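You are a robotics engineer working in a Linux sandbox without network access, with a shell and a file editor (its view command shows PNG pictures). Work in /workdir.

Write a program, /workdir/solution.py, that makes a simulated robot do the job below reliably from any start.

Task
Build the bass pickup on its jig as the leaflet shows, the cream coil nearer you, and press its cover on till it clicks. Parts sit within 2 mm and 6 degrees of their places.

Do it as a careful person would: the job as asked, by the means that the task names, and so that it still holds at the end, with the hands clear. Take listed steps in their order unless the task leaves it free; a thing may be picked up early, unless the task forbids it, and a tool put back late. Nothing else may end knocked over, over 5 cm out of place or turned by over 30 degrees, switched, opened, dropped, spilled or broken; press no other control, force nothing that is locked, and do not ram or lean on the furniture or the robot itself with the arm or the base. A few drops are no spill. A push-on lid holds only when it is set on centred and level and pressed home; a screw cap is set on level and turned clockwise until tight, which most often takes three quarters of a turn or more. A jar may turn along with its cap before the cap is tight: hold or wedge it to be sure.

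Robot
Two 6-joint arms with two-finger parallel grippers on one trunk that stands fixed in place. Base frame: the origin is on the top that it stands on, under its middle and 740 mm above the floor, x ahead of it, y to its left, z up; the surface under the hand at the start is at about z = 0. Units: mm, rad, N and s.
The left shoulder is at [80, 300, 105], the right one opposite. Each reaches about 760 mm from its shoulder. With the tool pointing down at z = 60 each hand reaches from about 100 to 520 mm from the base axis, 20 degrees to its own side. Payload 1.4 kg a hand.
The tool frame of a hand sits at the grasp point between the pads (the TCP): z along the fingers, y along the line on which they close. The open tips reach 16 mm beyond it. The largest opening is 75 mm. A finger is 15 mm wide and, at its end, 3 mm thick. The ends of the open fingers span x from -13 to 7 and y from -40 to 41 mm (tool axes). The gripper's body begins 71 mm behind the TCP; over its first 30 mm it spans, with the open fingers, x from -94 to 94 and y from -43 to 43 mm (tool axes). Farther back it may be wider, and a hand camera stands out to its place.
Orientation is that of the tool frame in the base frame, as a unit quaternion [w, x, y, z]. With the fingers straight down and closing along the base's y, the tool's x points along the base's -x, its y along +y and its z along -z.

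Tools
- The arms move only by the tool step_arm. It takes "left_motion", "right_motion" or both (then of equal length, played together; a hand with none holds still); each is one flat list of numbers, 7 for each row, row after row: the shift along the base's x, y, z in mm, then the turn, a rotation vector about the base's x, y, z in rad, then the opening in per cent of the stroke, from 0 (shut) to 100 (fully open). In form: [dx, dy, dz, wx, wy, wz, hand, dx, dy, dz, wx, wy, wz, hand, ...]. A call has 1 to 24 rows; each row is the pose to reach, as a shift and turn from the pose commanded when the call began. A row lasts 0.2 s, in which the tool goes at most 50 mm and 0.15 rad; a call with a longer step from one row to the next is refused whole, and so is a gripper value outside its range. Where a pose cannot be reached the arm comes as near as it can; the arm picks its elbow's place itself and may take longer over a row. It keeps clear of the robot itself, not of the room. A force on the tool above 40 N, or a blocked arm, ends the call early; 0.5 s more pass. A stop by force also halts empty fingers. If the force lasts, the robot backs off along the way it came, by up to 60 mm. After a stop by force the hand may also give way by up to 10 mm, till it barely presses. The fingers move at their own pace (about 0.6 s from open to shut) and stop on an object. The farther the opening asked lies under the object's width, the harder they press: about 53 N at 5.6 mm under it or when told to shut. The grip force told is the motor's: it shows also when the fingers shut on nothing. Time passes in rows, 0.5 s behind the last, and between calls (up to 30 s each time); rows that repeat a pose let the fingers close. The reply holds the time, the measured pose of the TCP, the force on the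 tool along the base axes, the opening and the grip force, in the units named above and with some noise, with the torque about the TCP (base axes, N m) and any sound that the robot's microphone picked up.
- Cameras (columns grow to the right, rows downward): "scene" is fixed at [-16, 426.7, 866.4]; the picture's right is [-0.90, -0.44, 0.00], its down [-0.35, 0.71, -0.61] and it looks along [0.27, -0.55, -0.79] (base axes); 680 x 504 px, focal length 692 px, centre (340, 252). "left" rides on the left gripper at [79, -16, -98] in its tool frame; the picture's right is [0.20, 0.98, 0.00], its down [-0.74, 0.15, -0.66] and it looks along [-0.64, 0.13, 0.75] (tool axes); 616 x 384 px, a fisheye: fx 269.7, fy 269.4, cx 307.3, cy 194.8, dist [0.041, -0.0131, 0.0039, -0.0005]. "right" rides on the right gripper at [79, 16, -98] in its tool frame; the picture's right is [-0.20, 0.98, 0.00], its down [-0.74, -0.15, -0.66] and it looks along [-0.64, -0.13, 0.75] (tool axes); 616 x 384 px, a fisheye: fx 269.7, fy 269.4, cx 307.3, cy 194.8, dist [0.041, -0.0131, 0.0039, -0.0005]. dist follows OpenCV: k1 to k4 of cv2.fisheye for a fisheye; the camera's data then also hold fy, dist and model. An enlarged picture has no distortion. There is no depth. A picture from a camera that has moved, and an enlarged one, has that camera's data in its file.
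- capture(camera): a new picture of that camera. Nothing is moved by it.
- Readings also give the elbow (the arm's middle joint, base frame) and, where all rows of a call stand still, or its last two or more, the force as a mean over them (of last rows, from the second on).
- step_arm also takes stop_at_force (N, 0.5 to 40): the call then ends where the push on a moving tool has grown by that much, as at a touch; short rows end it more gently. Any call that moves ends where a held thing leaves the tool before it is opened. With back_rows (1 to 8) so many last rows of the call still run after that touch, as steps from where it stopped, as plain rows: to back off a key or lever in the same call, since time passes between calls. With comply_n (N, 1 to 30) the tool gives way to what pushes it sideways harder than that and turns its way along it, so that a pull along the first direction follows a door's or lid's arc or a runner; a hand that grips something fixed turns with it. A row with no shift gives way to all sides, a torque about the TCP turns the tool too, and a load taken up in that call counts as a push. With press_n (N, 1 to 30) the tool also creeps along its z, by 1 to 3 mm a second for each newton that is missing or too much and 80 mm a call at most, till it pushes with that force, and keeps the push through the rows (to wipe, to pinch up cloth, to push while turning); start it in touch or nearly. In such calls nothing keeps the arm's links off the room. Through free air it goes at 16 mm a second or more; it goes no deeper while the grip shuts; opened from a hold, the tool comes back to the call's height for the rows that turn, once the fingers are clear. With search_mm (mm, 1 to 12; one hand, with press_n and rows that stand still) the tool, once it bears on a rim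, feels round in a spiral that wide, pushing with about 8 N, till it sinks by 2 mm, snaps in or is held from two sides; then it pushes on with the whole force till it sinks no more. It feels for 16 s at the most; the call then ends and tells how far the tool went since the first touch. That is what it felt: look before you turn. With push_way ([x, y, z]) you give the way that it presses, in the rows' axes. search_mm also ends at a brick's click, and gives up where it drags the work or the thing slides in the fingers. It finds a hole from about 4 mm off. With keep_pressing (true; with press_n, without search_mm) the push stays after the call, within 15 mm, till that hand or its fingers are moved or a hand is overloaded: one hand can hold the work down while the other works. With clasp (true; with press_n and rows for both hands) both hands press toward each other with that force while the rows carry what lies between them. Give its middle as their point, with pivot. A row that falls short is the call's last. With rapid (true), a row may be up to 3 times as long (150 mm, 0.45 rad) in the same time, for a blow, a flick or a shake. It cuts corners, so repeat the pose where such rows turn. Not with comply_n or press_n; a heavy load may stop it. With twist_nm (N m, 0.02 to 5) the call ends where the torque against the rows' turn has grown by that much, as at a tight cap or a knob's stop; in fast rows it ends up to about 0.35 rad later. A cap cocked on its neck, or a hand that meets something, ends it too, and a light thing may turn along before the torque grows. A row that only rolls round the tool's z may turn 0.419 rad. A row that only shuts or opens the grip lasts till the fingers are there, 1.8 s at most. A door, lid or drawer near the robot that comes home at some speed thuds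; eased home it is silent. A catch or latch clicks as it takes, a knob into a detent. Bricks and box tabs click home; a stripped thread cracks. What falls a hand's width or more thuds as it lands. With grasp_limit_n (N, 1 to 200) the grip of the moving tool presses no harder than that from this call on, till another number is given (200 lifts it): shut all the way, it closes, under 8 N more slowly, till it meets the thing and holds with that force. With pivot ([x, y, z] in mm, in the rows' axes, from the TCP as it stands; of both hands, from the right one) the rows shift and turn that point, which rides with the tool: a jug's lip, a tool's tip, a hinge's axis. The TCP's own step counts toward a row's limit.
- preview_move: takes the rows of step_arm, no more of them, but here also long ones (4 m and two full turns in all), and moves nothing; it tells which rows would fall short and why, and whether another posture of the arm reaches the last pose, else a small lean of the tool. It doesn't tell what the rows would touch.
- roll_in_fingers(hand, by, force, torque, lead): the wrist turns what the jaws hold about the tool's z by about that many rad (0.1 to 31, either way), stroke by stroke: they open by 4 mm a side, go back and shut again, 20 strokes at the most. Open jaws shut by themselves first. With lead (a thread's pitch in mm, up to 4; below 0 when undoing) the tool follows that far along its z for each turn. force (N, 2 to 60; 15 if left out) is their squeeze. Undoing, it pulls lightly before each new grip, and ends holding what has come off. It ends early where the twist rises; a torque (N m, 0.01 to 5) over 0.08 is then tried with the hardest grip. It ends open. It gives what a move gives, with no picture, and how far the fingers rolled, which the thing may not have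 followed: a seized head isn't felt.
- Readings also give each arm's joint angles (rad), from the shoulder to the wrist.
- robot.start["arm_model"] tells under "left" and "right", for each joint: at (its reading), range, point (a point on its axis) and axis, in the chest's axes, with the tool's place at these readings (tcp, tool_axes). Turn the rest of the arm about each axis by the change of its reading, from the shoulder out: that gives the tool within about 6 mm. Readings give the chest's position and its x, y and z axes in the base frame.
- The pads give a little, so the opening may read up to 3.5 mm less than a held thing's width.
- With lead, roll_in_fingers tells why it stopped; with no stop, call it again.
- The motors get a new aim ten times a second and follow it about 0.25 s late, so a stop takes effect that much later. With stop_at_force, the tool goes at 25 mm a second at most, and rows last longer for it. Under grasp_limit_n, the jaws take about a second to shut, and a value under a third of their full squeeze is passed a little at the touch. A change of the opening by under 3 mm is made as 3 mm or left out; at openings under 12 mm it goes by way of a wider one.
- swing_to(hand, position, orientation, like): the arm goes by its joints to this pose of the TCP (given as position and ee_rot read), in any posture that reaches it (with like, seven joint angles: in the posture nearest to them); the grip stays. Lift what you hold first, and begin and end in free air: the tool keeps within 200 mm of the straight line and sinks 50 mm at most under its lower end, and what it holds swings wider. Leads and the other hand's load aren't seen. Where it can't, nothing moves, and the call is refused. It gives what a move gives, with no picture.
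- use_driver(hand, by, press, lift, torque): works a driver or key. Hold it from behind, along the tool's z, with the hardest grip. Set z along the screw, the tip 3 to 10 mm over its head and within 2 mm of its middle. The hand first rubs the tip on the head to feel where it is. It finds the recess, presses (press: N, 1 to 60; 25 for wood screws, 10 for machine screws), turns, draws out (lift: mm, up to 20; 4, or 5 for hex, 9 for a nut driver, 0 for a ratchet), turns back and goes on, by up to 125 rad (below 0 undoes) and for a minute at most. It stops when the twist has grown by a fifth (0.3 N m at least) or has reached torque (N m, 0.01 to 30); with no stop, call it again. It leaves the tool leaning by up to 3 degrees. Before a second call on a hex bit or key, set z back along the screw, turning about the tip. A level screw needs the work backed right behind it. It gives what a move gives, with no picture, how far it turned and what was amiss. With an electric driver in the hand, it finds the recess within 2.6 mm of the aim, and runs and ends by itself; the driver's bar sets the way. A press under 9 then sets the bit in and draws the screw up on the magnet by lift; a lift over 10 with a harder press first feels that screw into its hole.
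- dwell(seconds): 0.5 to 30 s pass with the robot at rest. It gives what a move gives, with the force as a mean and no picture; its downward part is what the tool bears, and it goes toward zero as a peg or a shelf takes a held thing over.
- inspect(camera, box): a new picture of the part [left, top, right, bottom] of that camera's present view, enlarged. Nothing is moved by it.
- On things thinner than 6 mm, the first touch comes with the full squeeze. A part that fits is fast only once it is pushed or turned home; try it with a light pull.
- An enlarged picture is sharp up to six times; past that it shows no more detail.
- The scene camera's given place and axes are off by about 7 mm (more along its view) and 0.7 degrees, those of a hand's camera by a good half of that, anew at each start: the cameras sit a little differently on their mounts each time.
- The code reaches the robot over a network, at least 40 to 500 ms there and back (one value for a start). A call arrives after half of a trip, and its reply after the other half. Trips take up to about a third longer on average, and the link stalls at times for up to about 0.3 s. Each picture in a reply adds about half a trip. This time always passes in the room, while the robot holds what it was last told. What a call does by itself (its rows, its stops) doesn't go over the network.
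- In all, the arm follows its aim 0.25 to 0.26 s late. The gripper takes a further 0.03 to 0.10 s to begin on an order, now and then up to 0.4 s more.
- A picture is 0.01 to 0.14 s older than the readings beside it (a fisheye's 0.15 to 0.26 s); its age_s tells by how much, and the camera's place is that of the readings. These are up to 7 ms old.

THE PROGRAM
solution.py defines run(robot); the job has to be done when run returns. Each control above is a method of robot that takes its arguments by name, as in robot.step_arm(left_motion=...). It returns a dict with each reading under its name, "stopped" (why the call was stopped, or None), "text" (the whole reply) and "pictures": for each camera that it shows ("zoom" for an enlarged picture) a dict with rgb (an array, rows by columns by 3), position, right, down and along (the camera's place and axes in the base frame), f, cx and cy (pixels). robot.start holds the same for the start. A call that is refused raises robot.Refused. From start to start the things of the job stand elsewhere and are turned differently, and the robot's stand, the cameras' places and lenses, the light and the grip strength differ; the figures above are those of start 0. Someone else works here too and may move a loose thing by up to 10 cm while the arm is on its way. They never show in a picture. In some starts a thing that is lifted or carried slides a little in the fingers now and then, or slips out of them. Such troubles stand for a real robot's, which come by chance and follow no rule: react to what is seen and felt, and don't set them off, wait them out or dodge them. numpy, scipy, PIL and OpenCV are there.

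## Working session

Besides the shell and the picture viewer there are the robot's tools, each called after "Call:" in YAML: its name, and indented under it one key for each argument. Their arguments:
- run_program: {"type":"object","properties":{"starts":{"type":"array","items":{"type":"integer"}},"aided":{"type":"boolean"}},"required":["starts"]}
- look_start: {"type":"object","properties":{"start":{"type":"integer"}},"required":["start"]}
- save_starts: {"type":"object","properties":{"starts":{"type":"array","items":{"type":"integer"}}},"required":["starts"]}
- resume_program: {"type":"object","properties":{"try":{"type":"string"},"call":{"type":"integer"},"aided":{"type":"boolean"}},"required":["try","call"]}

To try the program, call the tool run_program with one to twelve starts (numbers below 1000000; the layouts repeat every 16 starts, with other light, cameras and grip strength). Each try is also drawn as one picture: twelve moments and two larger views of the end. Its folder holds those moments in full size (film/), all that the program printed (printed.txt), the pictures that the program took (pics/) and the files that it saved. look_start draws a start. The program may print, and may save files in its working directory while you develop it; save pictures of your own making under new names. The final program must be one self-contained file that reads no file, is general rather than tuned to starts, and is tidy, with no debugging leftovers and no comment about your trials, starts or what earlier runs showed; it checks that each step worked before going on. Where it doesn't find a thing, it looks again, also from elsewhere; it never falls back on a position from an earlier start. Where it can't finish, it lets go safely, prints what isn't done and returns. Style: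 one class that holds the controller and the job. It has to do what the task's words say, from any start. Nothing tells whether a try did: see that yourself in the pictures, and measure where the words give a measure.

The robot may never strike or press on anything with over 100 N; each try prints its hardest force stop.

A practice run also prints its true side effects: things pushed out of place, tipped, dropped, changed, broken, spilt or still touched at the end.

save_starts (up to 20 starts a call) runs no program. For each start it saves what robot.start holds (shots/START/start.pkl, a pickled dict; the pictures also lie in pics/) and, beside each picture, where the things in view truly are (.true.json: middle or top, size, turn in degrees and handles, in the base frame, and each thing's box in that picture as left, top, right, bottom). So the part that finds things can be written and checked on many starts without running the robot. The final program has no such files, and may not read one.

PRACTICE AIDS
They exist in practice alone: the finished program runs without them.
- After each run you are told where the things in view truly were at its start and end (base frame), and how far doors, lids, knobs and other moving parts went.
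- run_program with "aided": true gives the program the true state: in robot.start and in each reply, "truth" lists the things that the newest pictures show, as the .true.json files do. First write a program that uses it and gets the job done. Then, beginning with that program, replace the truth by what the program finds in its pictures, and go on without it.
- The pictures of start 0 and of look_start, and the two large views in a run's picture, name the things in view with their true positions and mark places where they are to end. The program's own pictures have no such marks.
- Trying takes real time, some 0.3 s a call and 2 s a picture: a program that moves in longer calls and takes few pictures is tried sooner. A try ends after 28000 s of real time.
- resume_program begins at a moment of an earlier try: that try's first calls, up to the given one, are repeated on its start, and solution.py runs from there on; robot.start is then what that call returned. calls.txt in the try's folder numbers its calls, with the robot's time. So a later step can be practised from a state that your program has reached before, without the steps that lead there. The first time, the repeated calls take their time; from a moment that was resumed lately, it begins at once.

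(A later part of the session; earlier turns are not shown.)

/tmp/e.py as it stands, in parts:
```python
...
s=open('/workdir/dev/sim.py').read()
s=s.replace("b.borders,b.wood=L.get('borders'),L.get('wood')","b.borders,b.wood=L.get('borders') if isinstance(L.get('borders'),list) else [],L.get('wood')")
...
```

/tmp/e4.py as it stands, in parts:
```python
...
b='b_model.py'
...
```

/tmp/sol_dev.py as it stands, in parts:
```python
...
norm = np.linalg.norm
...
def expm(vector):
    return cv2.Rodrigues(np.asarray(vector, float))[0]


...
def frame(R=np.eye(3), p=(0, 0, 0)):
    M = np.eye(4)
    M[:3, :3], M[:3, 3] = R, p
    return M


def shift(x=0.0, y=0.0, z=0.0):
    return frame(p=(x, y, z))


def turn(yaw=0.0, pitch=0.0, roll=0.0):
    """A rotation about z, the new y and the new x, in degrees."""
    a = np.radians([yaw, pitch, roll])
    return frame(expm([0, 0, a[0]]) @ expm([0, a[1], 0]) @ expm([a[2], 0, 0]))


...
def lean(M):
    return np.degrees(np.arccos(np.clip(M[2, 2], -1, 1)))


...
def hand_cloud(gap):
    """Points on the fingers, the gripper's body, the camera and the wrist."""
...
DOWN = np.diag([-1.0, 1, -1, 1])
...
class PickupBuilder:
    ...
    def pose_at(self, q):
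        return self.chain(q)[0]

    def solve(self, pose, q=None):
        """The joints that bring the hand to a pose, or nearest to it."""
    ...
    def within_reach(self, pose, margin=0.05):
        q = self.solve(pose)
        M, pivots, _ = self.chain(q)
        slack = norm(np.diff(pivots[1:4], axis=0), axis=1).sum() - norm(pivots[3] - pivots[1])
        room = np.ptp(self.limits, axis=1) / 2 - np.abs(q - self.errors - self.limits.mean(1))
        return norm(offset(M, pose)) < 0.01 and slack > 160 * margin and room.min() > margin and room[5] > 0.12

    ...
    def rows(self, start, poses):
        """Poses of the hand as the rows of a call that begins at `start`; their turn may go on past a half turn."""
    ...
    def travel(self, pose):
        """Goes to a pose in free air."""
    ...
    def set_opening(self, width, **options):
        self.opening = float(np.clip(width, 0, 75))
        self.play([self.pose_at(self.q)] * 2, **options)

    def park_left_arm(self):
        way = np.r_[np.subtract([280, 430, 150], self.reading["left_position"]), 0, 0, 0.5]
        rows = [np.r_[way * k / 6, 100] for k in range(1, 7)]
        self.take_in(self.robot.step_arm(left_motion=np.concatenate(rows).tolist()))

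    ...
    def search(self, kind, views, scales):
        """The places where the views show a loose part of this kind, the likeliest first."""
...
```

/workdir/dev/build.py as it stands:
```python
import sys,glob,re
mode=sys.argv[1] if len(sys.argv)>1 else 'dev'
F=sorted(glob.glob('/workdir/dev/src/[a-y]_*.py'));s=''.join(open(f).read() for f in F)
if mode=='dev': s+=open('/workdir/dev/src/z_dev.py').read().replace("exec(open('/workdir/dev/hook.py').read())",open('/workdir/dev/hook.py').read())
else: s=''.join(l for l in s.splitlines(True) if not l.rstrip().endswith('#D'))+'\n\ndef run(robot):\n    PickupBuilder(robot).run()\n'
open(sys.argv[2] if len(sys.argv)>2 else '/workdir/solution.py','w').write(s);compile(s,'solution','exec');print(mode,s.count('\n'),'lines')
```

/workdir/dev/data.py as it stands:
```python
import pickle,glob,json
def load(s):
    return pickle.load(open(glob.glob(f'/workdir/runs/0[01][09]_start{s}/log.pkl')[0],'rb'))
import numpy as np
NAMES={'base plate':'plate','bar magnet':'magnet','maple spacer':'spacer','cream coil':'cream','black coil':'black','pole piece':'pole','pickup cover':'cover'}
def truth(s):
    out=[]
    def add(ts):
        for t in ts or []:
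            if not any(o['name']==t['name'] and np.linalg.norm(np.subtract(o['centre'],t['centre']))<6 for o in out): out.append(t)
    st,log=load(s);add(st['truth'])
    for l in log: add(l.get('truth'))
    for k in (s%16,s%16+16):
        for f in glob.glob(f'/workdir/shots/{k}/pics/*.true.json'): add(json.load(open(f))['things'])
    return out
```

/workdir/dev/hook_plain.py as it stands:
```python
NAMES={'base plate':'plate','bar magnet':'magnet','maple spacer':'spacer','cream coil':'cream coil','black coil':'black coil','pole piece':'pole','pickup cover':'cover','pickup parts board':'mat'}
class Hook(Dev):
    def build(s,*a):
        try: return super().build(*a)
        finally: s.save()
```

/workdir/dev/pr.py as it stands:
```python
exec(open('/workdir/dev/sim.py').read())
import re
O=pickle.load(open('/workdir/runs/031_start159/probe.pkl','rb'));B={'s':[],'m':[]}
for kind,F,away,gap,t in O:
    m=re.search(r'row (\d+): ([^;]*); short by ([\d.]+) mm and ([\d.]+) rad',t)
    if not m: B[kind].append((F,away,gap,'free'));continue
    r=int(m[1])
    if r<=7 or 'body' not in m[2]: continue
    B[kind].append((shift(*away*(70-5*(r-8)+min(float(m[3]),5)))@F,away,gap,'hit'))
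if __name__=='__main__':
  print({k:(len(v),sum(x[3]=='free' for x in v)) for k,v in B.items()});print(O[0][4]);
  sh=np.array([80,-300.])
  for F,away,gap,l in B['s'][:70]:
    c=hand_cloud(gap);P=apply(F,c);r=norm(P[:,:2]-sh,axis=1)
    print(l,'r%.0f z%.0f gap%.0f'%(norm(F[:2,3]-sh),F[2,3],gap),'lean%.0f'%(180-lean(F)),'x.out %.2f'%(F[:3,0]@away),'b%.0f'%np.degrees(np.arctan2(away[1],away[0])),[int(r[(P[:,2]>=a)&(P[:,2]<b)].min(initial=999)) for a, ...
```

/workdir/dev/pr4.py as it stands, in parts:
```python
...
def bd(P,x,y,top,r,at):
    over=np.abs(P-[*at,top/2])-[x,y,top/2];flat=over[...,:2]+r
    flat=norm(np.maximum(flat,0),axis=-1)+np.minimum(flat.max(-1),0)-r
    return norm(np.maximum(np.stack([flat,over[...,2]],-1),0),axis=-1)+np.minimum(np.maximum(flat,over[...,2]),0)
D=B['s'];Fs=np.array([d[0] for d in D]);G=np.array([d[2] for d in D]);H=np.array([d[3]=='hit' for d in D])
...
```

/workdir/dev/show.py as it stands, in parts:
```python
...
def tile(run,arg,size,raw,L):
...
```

```bash
cd /workdir; cat > dev/pr5.py <<'E'
exec(open('/workdir/dev/pr4.py').read().split("def caps")[0])
def seg(P,a,b):
    d=b-a;t=np.clip(((P-a)*d).sum(-1)/((d*d).sum(-1)+1e-9),0,1);return norm(P-a-t[...,None]*d,axis=-1)
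t=np.linspace(0,1,25)[:,None]
def world(P): return np.einsum('nij,kj->nki',Fs[:,:3,:3],P)+Fs[:,None,:3,3]
def model(p,mode):
    # hand: a body capsule and a camera sphere ; base: capsule along y and a vertical one
    A=world(p[0:3]*(1-t)+p[3:6]*t);C=world(p[None,6:9])
    o=[]
    for P,r in((A,p[9]),(C,p[10])):
        if mode==0: o.append(seg(P,np.r_[p[15],-300-p[11],p[12]],np.r_[p[15],-300+p[11],p[12]]).min(1)-r)
        else: o.append(bd(P,p[15]-24,p[11],p[12]+60,0,(60,-300)).min(1)-r+40)
        o.append(seg(P,np.r_[60,-300,0],np.r_[60,-300,p[13]]).min(1)-r-p[14])
    return np.array(o).T
base=np.r_[-10,0,-30,-40,0,-130, 85,16,-110, 90,70, 70,20,120,0,60]
rng=np.random.default_rng(0)
for mode in(0,1):
  def res(p):
    d=model(p,mode).min(1);return np.r_[np.where(H,d,np.minimum(d,0)),(p-base)/60]
  best=[]
  for k in range(40):
    r=least_squares(res,base+rng.normal(0,15,len(base))*(k>0),loss='soft_l1',f_scale=2);best.append((r.cost,r.x))
  best.sort(key=lambda b:b[0])
  for c,p in best[:4]: print(round(c),np.round(p),np.round(np.percentile(res(p)[:len(D)],[2,10,25,50,75,90,98]),1),np.bincount(model(p,mode).argmin(1)))
E
python3 dev/pr5.py
```

```text
[ 0  0  0 20 30 24 24 22 15  0  1]
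709 [ -5.  40. -30.  -8. -39. -28.  92.  21. -81.  55.  42.  81.  64. 131.  15.  66.] [-8.2 -4.3 -2.1  0.   2.4  7.4 12.2] [71 58  3 20]
709 [ -5.  40. -30.  -8. -39. -28.  92.  21. -81.  55.  42.  81.  64. 133.  15.  66.] [-8.1 -4.3 -2.1  0.   2.5  7.4 12.1] [71 58  3 20]
839 [ -9.   5. -35.   4. -46.   2.  17.   5. -18. 137. 142. -98. 176. 134. -92. 124.] [-9.4 -6.7 -3.2  0.   3.   6.9 11.2] [72 18 56  6]
965 [   7.   -2.    5.  -40.   -1.   -8.  111.   18. -108.   52.   68.   98.   63.  144.  -13.  118.] [-8.8 -6.3 -3.1  0.   2.9  8.4 16.8] [122   4  14  12]
61 [ -36.   47. -173.  -17.    2.  -29.  146.  140.  -75.   -3.  -16.  263.   27.  120.   83.  202.] [-1.  -0.9 -0.6 -0.1  0.5  1.1  1.8] [141   8   0   3]
62 [   1.  -38.   -8.  -18.   60.  -91.   88.   16. -101.    0.    5.  203.   21.  121.   51.  197.] [-0.9 -0.8 -0.6 -0.1  0.4  1.   3. ] [145   6   0   1]
92 [  -5.    1.   -8.  -96.   16. -237.  177.   -0. -121.   19.   -4.  188.  -15.  107.   26.  169.] [-1.5 -1.2 -0.7 -0.1  0.6  1.6  3.5] [152]
195 [ -21.    0.  -29.   78.   54. -296.   86.   21.  -73.    3.  -25.  211.   18.  302.   80.  180.] [-2.3 -1.8 -1.1 -0.   1.1  2.4  5.3] [139   3   0  10]
```

```bash
cd /workdir; cat > dev/pr5.py <<'E'
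exec(open('/workdir/dev/pr4.py').read().split("def caps")[0])
def seg(P,a,b):
    d=b-a;t=np.clip(((P-a)*d).sum(-1)/((d*d).sum(-1)+1e-9),0,1);return norm(P-a-t[...,None]*d,axis=-1)
t=np.linspace(0,1,9)[:,None];AW=np.array([d[1] for d in D])
def world(P): return np.einsum('nij,nkj->nki',Fs[:,:3,:3],np.broadcast_to(P,(len(D),)+P.shape[-2:]))+Fs[:,None,:3,3]
def model(p,mode,s=0):
    fing=np.concatenate([(p[0:3]*(1-t)+p[3:6]*t)[None]*[1,k,1]+np.c_[0*G,k*G/2*p[20],0*G][:,None] for k in(-1,1)],1)
    body=p[6:9]*(1-t)+p[9:12]*t
    o=[]
    for P,r in((fing,p[12]),(body,p[13]),(p[None,21:24],p[24])):
        P=world(P)+s*AW[:,None]
        if mode==0: o.append(seg(P,np.r_[p[14],-300-p[15],p[16]],np.r_[p[14],-300+p[15],p[16]]).min(1)-r)
        elif mode==1: o.append(bd(P,p[14]-24,p[15],p[16]+40,0,(60,-300)).min(1)-r+36)
        else: o.append(np.minimum(seg(P,np.r_[p[14],-300,p[16]],np.r_[p[14],-300+p[15],p[25]]).min(1),999)-r)
        o.append(seg(P,np.r_[p[19],-300,0],np.r_[p[19],-300,p[17]]).min(1)-r-p[18])
    return np.array(o).T
base=np.r_[-5,15,-25,-30,20,-60, -60,0,-95,30,0,-95, 55,80, 60,80,30,120,0,60,.5, 85,16,-110,65,10]
rng=np.random.default_rng(0)
for mode in(0,1,2):
  def res(p):
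    d=model(p,mode).min(1);e=model(p,mode,12).min(1);g=np.maximum((e-d)/12,.1)
    return np.r_[np.where(H,d,np.minimum(d,0))/g*.7,np.minimum(e-d-3,0),(p-base)/np.r_[[40]*20,.5,[40]*5]]
  best=[]
  for k in range(14):
    r=least_squares(res,base+rng.normal(0,12,len(base))*(k>0)*(np.arange(26)!=20),loss='soft_l1',f_scale=2,max_nfev=80);best.append((r.cost,r.x))
  best.sort(key=lambda b:b[0])
  for c,p in best[:3]: print(mode,round(c),np.round(p,0),round(p[20],2),np.round(np.percentile(res(p)[:len(D)],[2,10,25,50,75,90,98]),1),np.bincount(model(p,mode).argmin(1)),flush=True)
E
time python3 dev/pr5.py
```

```text
[ 0  0  0 20 30 24 24 22 15  0  1]
0 349 [  -2.   43.  -23.  -46.   21.  -61.  -66.   -4. -113.  -25.  -37. -104.   52.   97.   63.   79.   56.  147.   15.   56.   -0.   95.   23.  -88.   46.   -1.] -0.11 [-4.5 -2.5 -1.4  0.   1.4  3.5  9. ] [73 47  0  9  0 23]
0 370 [  -1.   42.  -22.  -52.   71.  -73.  -66.   -7.  -81.   26.   15. -117.   51.   73.   63.   77.   53.  145.   11.   60.   -0.   97.   22.  -93.   47.   -2.] -0.13 [-6.3 -3.  -1.5  0.   1.3  3.3  7.2] [80 52  0  0  0 20]
0 372 [  -0.   42.  -22.  -48.   68.  -68.  -57.   -5. -113.  -18.   -6.  -94.   51.   79.   62.   78.   54.  154.   13.   58.   -0.   97.   22.  -92.   47.   -2.] -0.08 [-6.1 -3.2 -1.5  0.   1.4  3.3  7.2] [78 54  0  0  0 20]
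1 500 [ -3.  42.  -5. -33. -58. -43. -40. -19. -82. -26. -33. -79.  30.  76.  74. 107.  44. 143.  32.  53.  -0.  95.  24. -84.  31.  22.] -0.23 [-6.5 -3.3 -1.6  0.   1.8  4.4 11.3] [68 39 12 10  0 23]
1 526 [  -1.  -41.  -26.  -51.   68.  -68.  -70.    6.  -77.   94.   23.  -83.   72.   63.   42.   82.   18.  149.   -3.   54.   -0.   67.   17. -120.   64.   21.] -0.08 [-8.9 -4.3 -1.6  0.   1.9  4.3  8. ] [84 47  0 21]
1 544 [  -2.   41.  -27.  -39.   22.  -54.  -54.   -3. -107.  -25.  -34.  -96.   66.  109.   48.   87.   20.  142.    5.   54.    0.   94.   24.  -87.   58.    3.] 0.09 [-8.1 -4.2 -1.4 -0.   1.7  5.7  9.2] [74 42  1 11  0 24]
2 268 [ -0.  43. -16. -60.  75. -72. -69.  -6. -98.   0. -59. -67.  48.  60.  63.  76.  25. 143.  14.  56.  -0.  94.  22. -85.  47.  49.] -0.16 [-5.2 -2.8 -1.   0.   1.1  2.6  5.2] [69 48  0 11  0 24]
2 301 [  -3.   39.  -14.    8.   72.  -77.  -70.   44. -119.  -37.   38. -100.   49.   89.   63.   77.   18.  144.   14.   56.   -0.   94.   22.  -85.   47.   50.] -0.03 [-4.9 -2.8 -1.2  0.   1.1  2.7  6.1] [61 60  4  3  0 24]
2 318 [  -2.   42.  -20.  -38.   29.  -54.  -66.   -2. -108.  -24.  -35.  -92.   51.   95.   63.   78.   11.  143.   15.   55.   -0.   95.   22.  -86.   46.   54.] -0.05 [-3.8 -2.2 -1.1  0.   1.1  3.1  9.7] [60 54  2 11  0 25]
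real	2m24.612s
user	2m22.493s
sys	0m0.158s
```

```bash
cd /workdir; cat > dev/pr6.py <<'E'
exec(open('/workdir/dev/pr4.py').read().split("def caps")[0])
c=hand_cloud(75);P=np.einsum('nij,kj->nki',Fs[:,:3,:3],c)+Fs[:,None,:3,3]
d1=bd(P,36,98,6,0,(60,-300));d2=bd(P,36,36,130,36,(60,-300))
for i in np.argsort(np.minimum(d1.min(1),d2.min(1)))[::3]:
    print('%4s plate %5.1f %-18s cyl %5.1f %-22s %s'%(D[i][3],d1[i].min(),np.round(P[i,d1[i].argmin()]),d2[i].min(),np.round(c[d2[i].argmin()]),np.round(P[i,d2[i].argmin()])))
E
python3 dev/pr6.py
```

```text
[ 0  0  0 20 30 24 24 22 15  0  1]
 hit plate  -3.0 [  74. -207.    3.] cyl  12.2 [  6. -40.   0.]       [  99. -272.   47.]
free plate  -2.8 [  60. -220.    3.] cyl  11.0 [  6. -38.   0.]       [ 105. -286.   26.]
free plate  -2.7 [  91. -226.    3.] cyl  21.1 [  6. -38.   0.]       [ 117. -298.   23.]
 hit plate  -1.9 [  94. -216.    4.] cyl   6.8 [  6. -40.   0.]       [ 102. -291.   26.]
 hit plate  -0.9 [  76. -203.    3.] cyl  21.2 [  6. -40.   0.]       [ 105. -265.   41.]
 hit plate   3.1 [  97. -207.    9.] cyl  27.0 [ 102.    0. -101.]    [ 109. -266.  144.]
 hit plate   4.5 [  55. -198.    4.] cyl  15.3 [ 102.    0. -101.]    [  52. -252.  138.]
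 hit plate   5.5 [  95. -202.   11.] cyl  38.0 [ 102.    0. -101.]    [  95. -248.  157.]
 hit plate   6.5 [ 100. -354.   11.] cyl  21.6 [  6. -38.   0.]       [  94. -347.   18.]
free plate  17.3 [ 102. -330.   22.] cyl   7.1 [  86.    0. -101.]    [  75. -261.  134.]
 hit plate  22.7 [ 116. -339.   17.] cyl   7.6 [  86.    0. -101.]    [  93. -273.  133.]
 hit plate  38.6 [ 108. -311.   43.] cyl   8.0 [  6. -40.   0.]       [ 104. -301.   47.]
 hit plate   8.5 [  83. -195.   10.] cyl  32.3 [  6. -40.   0.]       [ 117. -263.   29.]
 hit plate  22.7 [ 105. -319.   27.] cyl   9.1 [  6. -38.   0.]       [ 102. -317.   28.]
 hit plate   9.2 [  96. -343.   15.] cyl  11.9 [  6. -40.   0.]       [  92. -336.   23.]
 hit plate  24.0 [ 107. -282.   28.] cyl   9.5 [ -6. -40.   0.]       [ 105. -294.   30.]
 hit plate   9.7 [ 102. -227.   14.] cyl  40.5 [ 6. 40.  0.]          [ 101. -235.   21.]
 hit plate  17.1 [  96. -343.   23.] cyl  10.5 [  6. -38.   0.]       [  91. -335.   29.]
 hit plate  10.7 [  86. -197.   15.] cyl  57.1 [  6. -38.   0.]       [ 139. -250.    3.]
 hit plate  16.7 [ 113. -214.    7.] cyl  10.9 [ 102.    0. -101.]    [  72. -258.  138.]
 hit plate  36.0 [ 101. -272.   42.] cyl  11.8 [ -6. -40.   0.]       [  99. -273.   44.]
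 hit plate  12.3 [ 107. -219.   12.] cyl  48.9 [  7.  64. -70.]       [ 105. -228.   86.]
 hit plate  13.0 [ 109. -223.    3.] cyl  25.9 [ 102.   16. -101.]    [  95. -251.  141.]
 hit plate  33.1 [  80. -169.   10.] cyl  13.5 [ 102.    0. -101.]    [  74. -252.  128.]
 hit plate  14.5 [ 103. -228.   19.] cyl  37.9 [  7. -64. -70.]       [ 106. -242.   91.]
 hit plate  20.0 [ 111. -290.   20.] cyl  15.7 [  6. -40.   0.]       [ 111. -290.   20.]
 hit plate  16.3 [ 103. -238.   21.] cyl  30.4 [ 6. 40.  0.]          [ 101. -248.   26.]
free plate  16.5 [ 110. -346.   15.] cyl  26.5 [ 6. 38.  0.]          [ 116. -273.   -2.]
 hit plate  32.0 [ 112. -311.   34.] cyl  17.3 [ 2. 40.  0.]          [ 113. -308.   35.]
free plate  24.1 [ 120. -260.    7.] cyl  17.9 [  6. -38.   0.]       [ 105. -330.   29.]
 hit plate  18.0 [  72. -187.   16.] cyl  70.8 [ 6. 38.  0.]          [  73. -194.   25.]
 hit plate  18.9 [ 103. -200.   23.] cyl  64.7 [  6. -40.   0.]       [  96. -206.   30.]
 hit plate  19.9 [  98. -191.  -16.] cyl  31.2 [  6. -40.   0.]       [ 103. -248.   37.]
 hit plate  21.1 [ 103. -243.   26.] cyl  28.9 [ -6. -40.   0.]       [ 106. -254.   28.]
 hit plate  22.2 [  59. -188.   23.] cyl  33.6 [ 102.   32. -101.]    [  88. -243.  149.]
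 hit plate  22.6 [ 117. -252.   14.] cyl  27.5 [  7. -64. -70.]       [ 104. -255.   87.]
 hit plate  23.4 [ 105. -249.   28.] cyl  25.9 [ 6. 40.  0.]          [ 107. -260.   29.]
 hit plate  33.1 [ 123. -221.   25.] cyl  24.0 [ 102.   32. -101.]    [  96. -272.  152.]
 hit plate  36.3 [ 117. -275.   36.] cyl  26.1 [  6. -40.   0.]       [ 117. -275.   36.]
 hit plate  35.1 [ 111. -249.   38.] cyl  26.5 [-16. -42. -12.]       [ 114. -269.   53.]
 hit plate  40.7 [ 120. -280.   39.] cyl  26.9 [-13. -42.  -9.]       [ 122. -287.   48.]
 hit plate  52.9 [ 149. -348.    4.] cyl  27.0 [ 102.   32. -101.]    [ 110. -314.  152.]
 hit plate  27.1 [ 107. -227.   31.] cyl  33.2 [-62. -64. -70.]       [ 127. -281.  114.]
 hit plate  31.0 [ 126. -309.   15.] cyl  27.8 [  7.  64. -70.]       [ 123. -287.   86.]
 hit plate  50.4 [ 145. -296.   16.] cyl  28.3 [-74. -64. -70.]       [ 113. -336.  103.]
 hit plate  28.4 [  94. -190.   32.] cyl  72.4 [  6. -40.   0.]       [  87. -195.   39.]
 hit plate  29.0 [ 106. -232.   33.] cyl  44.3 [  6. -40.   0.]       [ 106. -234.   35.]
 hit plate  29.7 [  86. -189.   33.] cyl  72.0 [ 6. 40.  0.]          [  88. -196.   37.]
 hit plate  31.2 [ 105. -212.   36.] cyl  60.6 [ -2. -40.   0.]       [ 107. -216.   37.]
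 hit plate  33.4 [ 101. -206.   39.] cyl  64.5 [-2. 40.  0.]          [ 104. -209.   41.]
 hit plate  36.0 [ 124. -235.   29.] cyl  45.8 [-51.  64. -70.]       [  84. -222.  105.]
```

```bash
cd /workdir; cat > dev/pr6.py <<'E'
exec(open('/workdir/dev/pr4.py').read().split("def caps")[0])
AW=np.array([d[1] for d in D])
for gap in(75,60):
 for low in(-99,0):
  c=hand_cloud(gap);P=np.einsum('nij,kj->nki',Fs[:,:3,:3],c)+Fs[:,None,:3,3]
  def model(p,s=0):
    Q=P+s*AW[:,None]
    return np.stack([bd(Q-[0,0,p[7]],p[0],p[1],p[2]-p[7],0,(60,-300))-p[6],bd(Q,p[3],p[3],p[4],p[3],(p[5],-300))-p[6]],1)
  base=np.r_[36,98,30,40,140,60,8,0.]
  def res(p):
    d=model(p).min((1,2));return np.r_[np.where(H,d,np.minimum(d,0)),(p-base)/20]
  base[7]=15*(low==0)
  r=least_squares(res,base,loss='cauchy',f_scale=2);p=r.x
  print(gap,round(r.cost),np.round(p),np.round(np.percentile(res(p)[:len(D)],[2,10,25,50,75,90,98]),1))
  if gap==75 and low==0:
    d=model(p);e=res(p)[:len(D)]
    for i in np.argsort(e):
      if abs(e[i])>5:
        k,j=np.unravel_index(d[i].argmin(),d[i].shape);print(D[i][3],round(e[i]),k,np.round(c[j]),np.round(P[i,j]),G[i],round(180-lean(Fs[i])))
E
python3 dev/pr6.py
```

```text
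[ 0  0  0 20 30 24 24 22 15  0  1]
75 24 [155. 153.  72. 101. 148.  37. -34.   3.] [-0.2 -0.2 -0.1 -0.1  0.   0.2  1.5]
75 37 [ 96. 133.  38.  55. 135.  51.  -2.  33.] [-0.7 -0.2 -0.2 -0.1  0.1  0.4  3.5]
hit 6 0 [-6. 38.  0.] [  97. -202.   41.] 14.5 46
hit 8 0 [ 6. 38.  0.] [ 123. -318.   43.] 14.5 41
60 15 [161. 120.  34.  38. 156.  62.  -2.  30.] [-0.2 -0.1 -0.1 -0.1  0.   0.2  1. ]
60 12 [161. 132.  31.  34. 141.  66.   0.  31.] [-0.1 -0.1 -0.1 -0.1  0.   0.1  0.6]
```

```bash
cd /workdir; cat > dev/pr6.py <<'E'
exec(open('/workdir/dev/pr4.py').read().split("def caps")[0])
AW=np.array([d[1] for d in D])
for gap in(75,60):
  c=hand_cloud(gap);P=np.einsum('nij,kj->nki',Fs[:,:3,:3],c)+Fs[:,None,:3,3]
  def model(p,s=0):
    Q=P+s*AW[:,None]
    return np.stack([bd(Q-[0,0,p[7]],p[0],p[1],p[2]-p[7],0,(60,-300))-p[6],bd(Q,p[3],p[3],p[4],p[3],(p[5],-300))-p[6]],1)
  base=np.r_[36,98,30,40,140,60,8,15.]
  def res(p):
    d=model(p).min((1,2));e=model(p,12).min((1,2));g=np.maximum((e-d)/12,.15)
    return np.r_[np.where(H,d,np.minimum(d,0))/g*.7,(p-base)/8]
  r=least_squares(res,base,loss='soft_l1',f_scale=2);p=r.x
  print(gap,round(r.cost),np.round(p),np.round(np.percentile(res(p)[:len(D)],[2,10,25,50,75,90,98]),1))
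  if gap==75:
    d=model(p);e=res(p)[:len(D)]
    for i in np.argsort(e):
      if abs(e[i])>5:
        k,j=np.unravel_index(d[i].argmin(),d[i].shape);print(D[i][3],round(e[i]),k,np.round(c[j]),np.round(P[i,j]),G[i],round(180-lean(Fs[i])))
E
python3 dev/pr6.py
```

```text
[ 0  0  0 20 30 24 24 22 15  0  1]
75 691 [  5.  77.  13. -13. 152.  77.  47.  62.] [-7.2 -4.1 -1.8  0.   2.2  9.2 11.5]
hit -11 0 [  6. -40.   0.] [  97. -269.   38.] 14.5 50
hit -8 0 [  6. -41.  -6.] [  93. -338.   35.] 14.5 50
free -7 1 [  6. -38.   0.] [ 101. -297.   30.] 38.0 38
free -7 0 [  6. -44. -24.] [  94. -341.   38.] 14.5 23
hit -7 0 [  6. -38.  -3.] [ 100. -270.   38.] 25.5 34
hit -6 1 [  6. -38.   0.] [ 100. -311.   27.] 38.0 55
hit -5 0 [  6. -38.   0.] [  95. -262.   44.] 25.5 46
free -5 0 [  6. -43. -18.] [  96. -343.   35.] 14.5 36
hit 5 1 [-8. 41. -3.] [ 117. -307.   50.] 14.5 41
hit 6 1 [ 102.   32. -101.] [ 109. -322.  125.] 14.5 11
hit 6 1 [ 102.   16. -101.] [ 118. -302.  159.] 38.0 36
hit 6 1 [ 102.   32. -101.] [ 118. -305.  147.] 14.5 41
hit 7 0 [  6.  46. -30.] [ 105. -196.   37.] 14.5 33
hit 7 1 [  6. -40.   0.] [ 118. -291.   28.] 38.0 17
hit 7 0 [  6. -38. -24.] [ 111. -258.   38.] 38.0 20
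hit 7 0 [-21.  43. -18.] [ 114. -255.   37.] 25.5 18
hit 9 0 [  6.  51. -42.] [ 111. -197.   37.] 25.5 31
hit 9 1 [  6. -40.   0.] [ 120. -285.   19.] 14.5 17
hit 9 0 [  6. -40.   0.] [ 117. -275.   36.] 14.5 21
hit 9 1 [-16. -42. -12.] [ 122. -290.   51.] 25.5 27
hit 10 0 [  6. -44. -24.] [ 115. -250.   38.] 38.0 15
hit 10 0 [ 6. 42. -9.] [ 113. -234.   30.] 38.0 41
hit 10 0 [-26.  38. -24.] [ 111. -220.   44.] 14.5 28
hit 11 1 [ 102.    0. -101.] [  72. -258.  138.] 25.5 26
hit 11 0 [-16.  42. -12.] [ 118. -266.   37.] 25.5 22
hit 11 1 [  7. -64. -70.] [ 122. -317.   95.] 25.5 17
hit 11 1 [ -5.  64. -70.] [ 119. -277.   98.] 25.5 18
hit 11 1 [ 102.    0. -101.] [  74. -252.  128.] 14.5 12
hit 11 1 [  7.  64. -70.] [ 123. -287.   86.] 25.5 16
hit 11 1 [-28.  64. -70.] [ 125. -298.   98.] 14.5 21
hit 13 1 [-62. -64. -70.] [ 119. -327.  100.] 38.0 18
hit 13 1 [-51.  64. -70.] [ 123. -283.   94.] 38.0 18
hit 13 0 [-21.  38. -18.] [ 112. -225.   46.] 14.5 24
60 873 [ 21.  83.   1. -15. 150.  85.  43.  66.] [-9.5 -5.3 -2.1  0.1  3.6  7.7 14.4]
```

```bash
cd /workdir; cat > dev/hook.py <<'E'
class Hook(Dev):
    def run(s):
        import re
        s.park_left_arm();rng=np.random.default_rng(2);out=[]
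        s.travel(shift(200,-180,90)@turn(45)@DOWN)
        def probe(kind,F,away,gap):
            S=shift(*away*80)@F
            if not(s.within_reach(F,.02) and s.within_reach(S,.02)): return False
            keep,s.opening=s.opening,gap;qs=s.solve(S);q1=s.solve(shift(*away*130)@shift(z=40)@F) if s.within_reach(shift(*away*130)@shift(z=40)@F,0) else qs
            mid=np.r_[s.q[0],q1[1:]] if kind=='m' else (s.q+q1)/2
            poses=[s.pose_at(q) for q in list(np.linspace(s.q,mid,4)[1:])+list(np.linspace(mid,q1,4)[1:])]+[S]+[shift(*away*d)@F for d in np.arange(70,-1,-5)]
            try: t=s.robot.preview_move(right_motion=s.rows(s.pose_at(s.q),poses))['text']
            except s.robot.Refused as e: t='ref '+str(e)
            s.opening=keep;out.append((kind,F,away,gap,t,s.gap));return True
        def sample():
            b=np.radians(rng.uniform(-20,110));away=np.array([np.cos(b),np.sin(b),0]);t=np.array([-away[1],away[0],0])
            R=expm(t*np.radians(rng.uniform(15,55)))@expm(away*np.radians(rng.normal(0,12)))
            at=s.shoulder[:3,3]+[0,np.clip(rng.uniform(-60,110),-40,80),rng.uniform(4,22)]
            return frame(R,at+away*rng.uniform(25,40))@turn(np.degrees(b)+rng.uniform(-120,120))@DOWN,away
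        T=[]
        while len(T)<5:
            F,a=sample()
            if s.within_reach(F,.02) and s.within_reach(shift(*a*80)@F,.02): T.append((F,a))
        for now in(75,38,0,14.5):
            s.set_opening(now)
            for asked in(0,14.5,75):
                for F,a in T: probe('t',F,a,asked)
        n=0
        while n<200: n+=probe('s',*sample(),14.5)
        n=0
        while n<200:
            b=np.radians(rng.uniform(-110,40));away=np.array([np.cos(b),np.sin(b),0]);t=np.array([-away[1],away[0],0])
            R=expm(t*np.radians(rng.uniform(-15,45)))@expm(away*np.radians(rng.normal(0,15)))
            F=frame(R,away*rng.uniform(50,70)+[0,0,rng.uniform(2,20)])@turn(rng.uniform(0,360))@DOWN
            n+=probe('m',F,away,14.5)
        pickle.dump(out,open('probe.pkl','wb'))
E
python3 dev/build.py dev
```

```text
dev 1820 lines
```

Call:
run_program:
  starts: [159]
  aided: true

```text
start 159: the program ran to its end; ended at 118 s after 466 calls; force stops 0; side effects: none; picture: runs/032_start159/film.png
truly, at the start (base frame, mm): base plate middle [185.0, 16.0, 7.0], turned -179.0 degrees; bar magnet middle [274.0, -14.0, 18.0], turned -90.0 degrees; maple spacer middle [363.0, -132.0, 18.0], turned -90.0 degrees; maple spacer middle [329.0, -132.0, 18.0], turned -90.0 degrees; cream coil middle [416.0, -259.0, 7.0], turned -88.0 degrees; black coil middle [8.0, -88.0, 7.0], turned 27.0 degrees; pole piece middle [351.0, -354.0, 12.0], turned -162.0 degrees; pole piece middle [-19.0, -149.0, 12.0], turned 74.0 degrees; pole piece middle [338.0, -78.0, 20.0], turned -174.0 degrees; pole piece middle [110.0, -238.0, 12.0], turned -140.0 degrees; pole piece middle [424.0, -78.0, 12.0], turned 7.0 degrees; pole piece middle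 [257.0, -248.0, 20.0], turned 102.0 degrees; pole piece middle [309.0, -167.0, 20.0], turned 174.0 degrees; pickup cover middle [202.0, -297.0, 11.0], turned -94.0 degrees; leaflet middle [541.0, 423.0, 133.0], turned -90.0 degrees; soundhole humidifier middle [358.0, -468.0, 37.0], turned -90.0 degrees
truly, at the end (base frame, mm): base plate middle [185.0, 16.0, 7.0], turned -179.0 degrees; bar magnet middle [274.0, -14.0, 18.0], turned -90.0 degrees; maple spacer middle [363.0, -132.0, 18.0], turned -90.0 degrees; maple spacer middle [329.0, -132.0, 18.0], turned -90.0 degrees; cream coil middle [416.0, -259.0, 7.0], turned -88.0 degrees; black coil middle [8.0, -88.0, 7.0], turned 27.0 degrees; pole piece middle [351.0, -354.0, 12.0], turned -162.0 degrees; pole piece middle [-19.0, -149.0, 12.0], turned 74.0 degrees; pole piece middle [338.0, -78.0, 20.0], turned -174.0 degrees; pole piece middle [110.0, -238.0, 12.0], turned -140.0 degrees; pole piece middle [424.0, -78.0, 12.0], turned 7.0 degrees; pole piece middle [16.0, -149.0, 12.0], turned -46.0 degrees; pole piece middle [257.0, -248.0, 20.0], turned 102.0 degrees; pole piece middle [309.0, -167.0, 20.0], turned 174.0 degrees; pickup cover middle [202.0, -297.0, 11.0], turned -94.0 degrees; pickup parts board middle [317.0, -132.0, 8.0], turned -90.0 degrees
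```

```bash
cd /workdir; cp dev/hook_plain.py dev/hook.py; python3 dev/build.py dev; cat > dev/pr7.py <<'E'
exec(open('/workdir/dev/sim.py').read())
import re
O=pickle.load(open('/workdir/runs/032_start159/probe.pkl','rb'));B={'s':[],'m':[],'t':[]}
for kind,F,away,gap,t,now in O:
    m=re.search(r'row (\d+): ([^;]*); short by ([\d.]+) mm and ([\d.]+) rad',t)
    if not m: B[kind].append((F,away,gap,'free',0,now));continue
    r=int(m[1])
    if (r<=7 or 'body' not in m[2]) and kind!='t': continue
    s=70-5*(r-8)+float(m[3]);B[kind].append((shift(*away*s)@F,away,gap,'hit',s,now))
if __name__=='__main__':
    T=B['t']
    for k in range(0,60,5): print('now',T[k][5],'asked',T[k][2],[x[4] for x in T[k:k+5]])
    print({k:(len(v),sum(x[3]=='free' for x in v)) for k,v in B.items()})
E
python3 dev/pr7.py
```

```text
dev 1789 lines
now 74.9 asked 0 [46.0, 71.0, 22.0, 77.0, 80.0]
now 74.9 asked 14.5 [46.0, 71.0, 22.0, 77.0, 80.0]
now 74.9 asked 75 [46.0, 71.0, 22.0, 77.0, 80.0]
now 38.1 asked 0 [35.0, 70.0, 23.0, 59.0, 80.0]
now 38.1 asked 14.5 [35.0, 70.0, 23.0, 59.0, 80.0]
now 38.1 asked 75 [35.0, 70.0, 23.0, 59.0, 80.0]
now 0.0 asked 0 [20.0, 71.0, 15.0, 23.0, 80.0]
now 0.0 asked 14.5 [20.0, 71.0, 15.0, 23.0, 80.0]
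now 0.0 asked 75 [20.0, 71.0, 15.0, 23.0, 80.0]
now 14.1 asked 0 [27.0, 71.0, 19.0, 36.0, 80.0]
now 14.1 asked 14.5 [27.0, 71.0, 19.0, 36.0, 80.0]
now 14.1 asked 75 [27.0, 71.0, 19.0, 36.0, 80.0]
{'s': (156, 22), 'm': (137, 38), 't': (60, 0)}
```

```bash
cd /workdir; cat > dev/pr8.py <<'E'
exec(open('/workdir/dev/pr7.py').read().split("if __name__")[0])
for kind,F,away,gap,t in pickle.load(open('/workdir/runs/031_start159/probe.pkl','rb')):
    m=re.search(r'row (\d+): ([^;]*); short by ([\d.]+) mm and ([\d.]+) rad',t)
    if not m: B[kind].append((F,away,gap,'free',0,75));continue
    r=int(m[1])
    if (r<=7 or 'body' not in m[2]): continue
    s=70-5*(r-8)+float(m[3]);B[kind].append((shift(*away*s)@F,away,gap,'hit',s,75))
D=B[sys.argv[1]];Fs=np.array([d[0] for d in D]);G=np.array([d[5] for d in D]);H=np.array([d[3]=='hit' for d in D]);AW=np.array([d[1] for d in D])
def seg(P,a,b):
    d=b-a;t=np.clip(((P-a)*d).sum(-1)/((d*d).sum(-1)+1e-9),0,1);return norm(P-a-t[...,None]*d,axis=-1)
t=np.linspace(0,1,7)[:,None]
def world(P): return np.einsum('nij,nkj->nki',Fs[:,:3,:3],np.broadcast_to(P,(len(D),)+P.shape[-2:]))+Fs[:,None,:3,3]
def model(p,s=0):
    fing=np.concatenate([(p[0:3]*(1-t)+p[3:6]*t)[None]*[1,k,1]+np.c_[0*G,k*G/2,0*G][:,None] for k in(-1,1)],1)
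    body=p[7:10]*(1-t)+p[10:13]*t;cam=p[14:17]*(1-t)+p[17:20]*t
    o=[]
    for P,r in((fing,p[6]),(body,p[13]),(cam,p[20])):
        P=world(P)+s*AW[:,None]
        if sys.argv[1]=='s':
          o.append(seg(P,np.r_[p[21],-300-p[22],p[23]],np.r_[p[21],-300+p[22],p[23]]).min(1)-r-p[24])
          o.append(seg(P,np.r_[p[25],-300,p[28]],np.r_[p[25],-300,p[26]]).min(1)-r-p[27])
        else:
          o.append(seg(P,np.r_[p[21],p[22],0],np.r_[p[21],p[22],p[23]]).min(1)-r-p[24])
          o.append(seg(P,np.r_[p[25],0,p[28]],np.r_[p[29],0,p[26]]).min(1)-r-p[27])
    return np.array(o).T
hand=np.r_[-2,5,-15,-45,12,-60,15, -60,0,-95,-20,0,-95,55, 85,0,-110,85,32,-110,20]
base=np.r_[hand,60,78,50,38, 60,145,45,60] if sys.argv[1]=='s' else np.r_[hand,0,0,40,60, 0,260,40,80,-80]
rng=np.random.default_rng(0)
def res(p):
    d=model(p).min(1);e=model(p,12).min(1);g=np.maximum((e-d)/12,.15)
    return np.r_[np.where(H,d,np.minimum(d,0))/g*.7,(p-base)/12]
best=[]
for k in range(8):
    r=least_squares(res,base+rng.normal(0,8,len(base))*(k>0),loss='soft_l1',f_scale=1.5,max_nfev=60);best.append((r.cost,r.x))
best.sort(key=lambda b:b[0])
for c,p in best[:3]: print(round(c),np.round(p,0),np.round(np.percentile(res(p)[:len(D)],[2,10,25,50,75,90,98]),1),np.bincount(model(p).argmin(1)),flush=True)
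E
(python3 dev/pr8.py s > /tmp/s.txt &  sleep 2; python3 dev/pr8.py m > /tmp/m.txt; wait); cat /tmp/s.txt /tmp/m.txt
```

```text
587 [   2.    3.  -21.  -47.   18.  -64.   20.  -60.   -0. -101.  -18.    1.  -99.   61.   96.   35. -108.   99.   20.  -82.    6.   63.   74.   54.   30.   58.  155.   50.   78.] [-5.2 -3.  -1.4  0.   1.5  3.7  7.9] [178  52   8  17   0  53]
605 [   2.    3.  -19.  -44.   17.  -61.   22.  -65.   -2.  -98.   -9.    7. -100.   61.   98.   37. -117.   99.   21.  -84.   10.   63.   74.   54.   27.   58.  152.   46.   77.] [-5.6 -3.1 -1.4  0.   1.5  3.6  7.7] [175  51  13  16   0  53]
615 [   2.    3.  -20.  -58.   26.  -75.   22.  -59.   12.  -94.  -12.  -12.  -93.   52.   98.   23.  -88.   67.   35. -113.   13.   63.   74.   53.   27.   56.  149.   47.   76.] [-5.8 -2.9 -1.3  0.   1.6  3.8  7.5] [185  53   5  13   0  52]
465 [  -4.   -5.  -21.  -83.   15.  -89.   19.  -76.    7. -151.  -18.   -6.  -73.   46.   99.   14. -124.   96.   26. -124.    1.   -2.   -1.   30.   53.    3.  257.   28.   86.  -86.] [-4.6 -2.1 -0.7  0.   0.7  3.2  7.1] [151  81  19  22   0  29]
474 [  -5.   -5.  -23.  -84.   14.  -90.   17.  -62.   -1. -154.  -24.   -4. -118.   55.   95.   26. -123.   99.   13. -123.   -2.   -1.   -1.   29.   55.   23.  259.   31.   39.  -82.] [-4.1 -2.4 -0.7  0.   0.8  3.4  6.4] [120 126   0  27   0  29]
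535 [  -5.   -7.  -25.  -82.   11.  -94.   31.   -7.    4.  -61.  -26.  -34. -110.   37.  102.    9. -119.   98.   30. -120.    2.   -1.   -1.   38.   41.   17.  253.   25.   39.  -79.] [-5.7 -2.8 -0.8  0.   0.7  3.6  5.8] [ 87 167   8  12   0  28]
```

```bash
cd /workdir; cat > dev/pr9.py <<'E'
import sys;sys.argv=['','s']
src=open('/workdir/dev/pr8.py').read().split("def seg")[0];exec(src)
def beads(a,b,r,n=8): return np.c_[np.linspace(a,b,n),np.full(n,r)]
def mk(p):
    body=np.vstack([beads((p[0],-300-p[1],p[2]),(p[0],-300+p[1],p[2]),p[3],16),beads((60,-300,p[4]),(60,-300,p[5]),p[6]),beads((0,0,0),(0,0,p[7]),p[8]),beads((p[9],0,86),(p[10],0,257),p[11],16)])
    fing=beads(p[12:15],p[15:18],20);rest=np.vstack([beads((p[18],0,p[19]),(p[20],0,p[19]),p[21]),beads((p[22],p[23],p[24]),(p[25],p[26],p[27]),p[28])])
    return body,fing,rest
D=B['s']+B['m'];Fs=np.array([d[0] for d in D]);G=np.array([d[5] for d in D]);H=np.array([d[3]=='hit' for d in D]);AW=np.array([d[1] for d in D])
from scipy.spatial.distance import cdist
def model(p,s=0):
    body,fing,rest=mk(p)
    P=np.concatenate([fing[None,:,:3]*[1,k,1]+np.c_[0*G,k*G/2,0*G][:,None] for k in(-1,1)]+[np.tile(rest[None,:,:3],(len(D),1,1))],1);R=np.r_[fing[:,3],fing[:,3],rest[:,3]]
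    W=np.einsum('nij,nkj->nki',Fs[:,:3,:3],P)+Fs[:,None,:3,3]+s*AW[:,None]
    return ((cdist(W.reshape(-1,3),body[:,:3])-body[:,3]).min(1).reshape(len(D),-1)-R).min(1)
base=np.r_[63,74,54,30, 78,155,48, 30,53, 3,-86,28, 0,0,-21,-60,16,-72, -60,-105,-18,55, 97,16,-85,98,30,-120,6.]
def res(p):
    d=model(p);e=model(p,12);g=np.maximum((e-d)/12,.2)
    return np.r_[np.where(H,d,np.minimum(d,0))/g*.7,(p-base)/12]
r=least_squares(res,base,loss='soft_l1',f_scale=1.5,max_nfev=40);p=np.round(r.x);print(round(r.cost),p.astype(int).tolist())
d=model(p);n=len(B['s'])
for nm,sl in(('s',slice(0,n)),('m',slice(n,None))): print(nm,np.round(np.percentile(d[sl][H[sl]],[0,2,10,25,50,75,90,98,100]),1),np.round(np.sort(d[sl][~H[sl]])[:5]))
E
time python3 dev/pr9.py; cat dev/tp.py
```

```text
1286 [68, 77, 49, 28, 96, 158, 62, 34, 47, -4, -92, 31, -2, -2, -21, -85, 16, -91, -52, -107, -16, 47, 95, 19, -83, 94, 35, -113, -6]
s [-9.5 -6.2 -4.1 -1.5  0.6  2.6  5.1  9.5 18.9] [-8. -5. -4. -3. -2.]
m [-18.5  -7.5  -3.8  -1.7   0.5   3.6   5.8  16.5  30.2] [-12.  -8.  -6.  -5.  -4.]
exec(open('/workdir/dev/sim.py').read())
LAY={**pickle.load(open('/workdir/dev/laya.pkl','rb')),**pickle.load(open('/workdir/dev/layb.pkl','rb'))}
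def lay(s):
    st,log=data.load(32+s);b=offline(st);b.note=lambda *a:None;L=LAY[s];b.borders=L['borders'];b.errors=L['errors']
    b.jig=new_thing('jig',[p for k,p,_,_ in L['things'] if k=='jig'][0]);b.jig.built=True
    T=true_things(s);mat=[p for k,p,_,_ in L['things'] if k=='mat'][0];tm=[t for t in T if t.kind=='mat'][0]
    for t in T: t.pose=shift(*(mat[:2,3]-tm.pose[:2,3]))@t.pose if t is not tm else mat
    b.things+=[b.jig]+T;b.robot.r.preview_move=lambda **k:{'text':'ok'}
    b.q=b.solve(shift(*b.jig.pose[:2,3],80)@DOWN);b.hand=b.pose_at(b.q+b.errors);return b
if __name__=='__main__':
  for s in map(int,sys.argv[1:]):
    b=lay(s);o=[];t0=time.time()
    for kind,host,local in STEPS:
        seat=b.parts(host,True)[0].pose@local;part=min(b.parts(kind),key=lambda p:lean(p.pose)>45);at=apply(part.pose,(0,0,12*(kind=='pole')))
        try:
            p=b.plan_pick(part,seat,None);w=b.ways(p.over)[0];pts=b.sweep(w)[1]
            if p.cost>6: o.append('%s%s(%d,%d) c%.0f t%.0f w%d r%.0f%s'%(kind[:3],'L'*int(lean(part.pose)>45),*at[:2],p.cost,180-lean(p.hand),len(w),b.headroom(pts).min(),' NB'*int(b.near_body([b.as_read(p.hand)]))))
        except b.Setback as e: o.append('%s(%d,%d) NONE'%(kind,*at[:2]))
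        part.pose,part.built=seat,True
    print(s,'%.0fs'%(time.time()-t0),' | '.join(o),flush=True)
real	0m29.644s
user	0m28.767s
sys	0m3.869s
```

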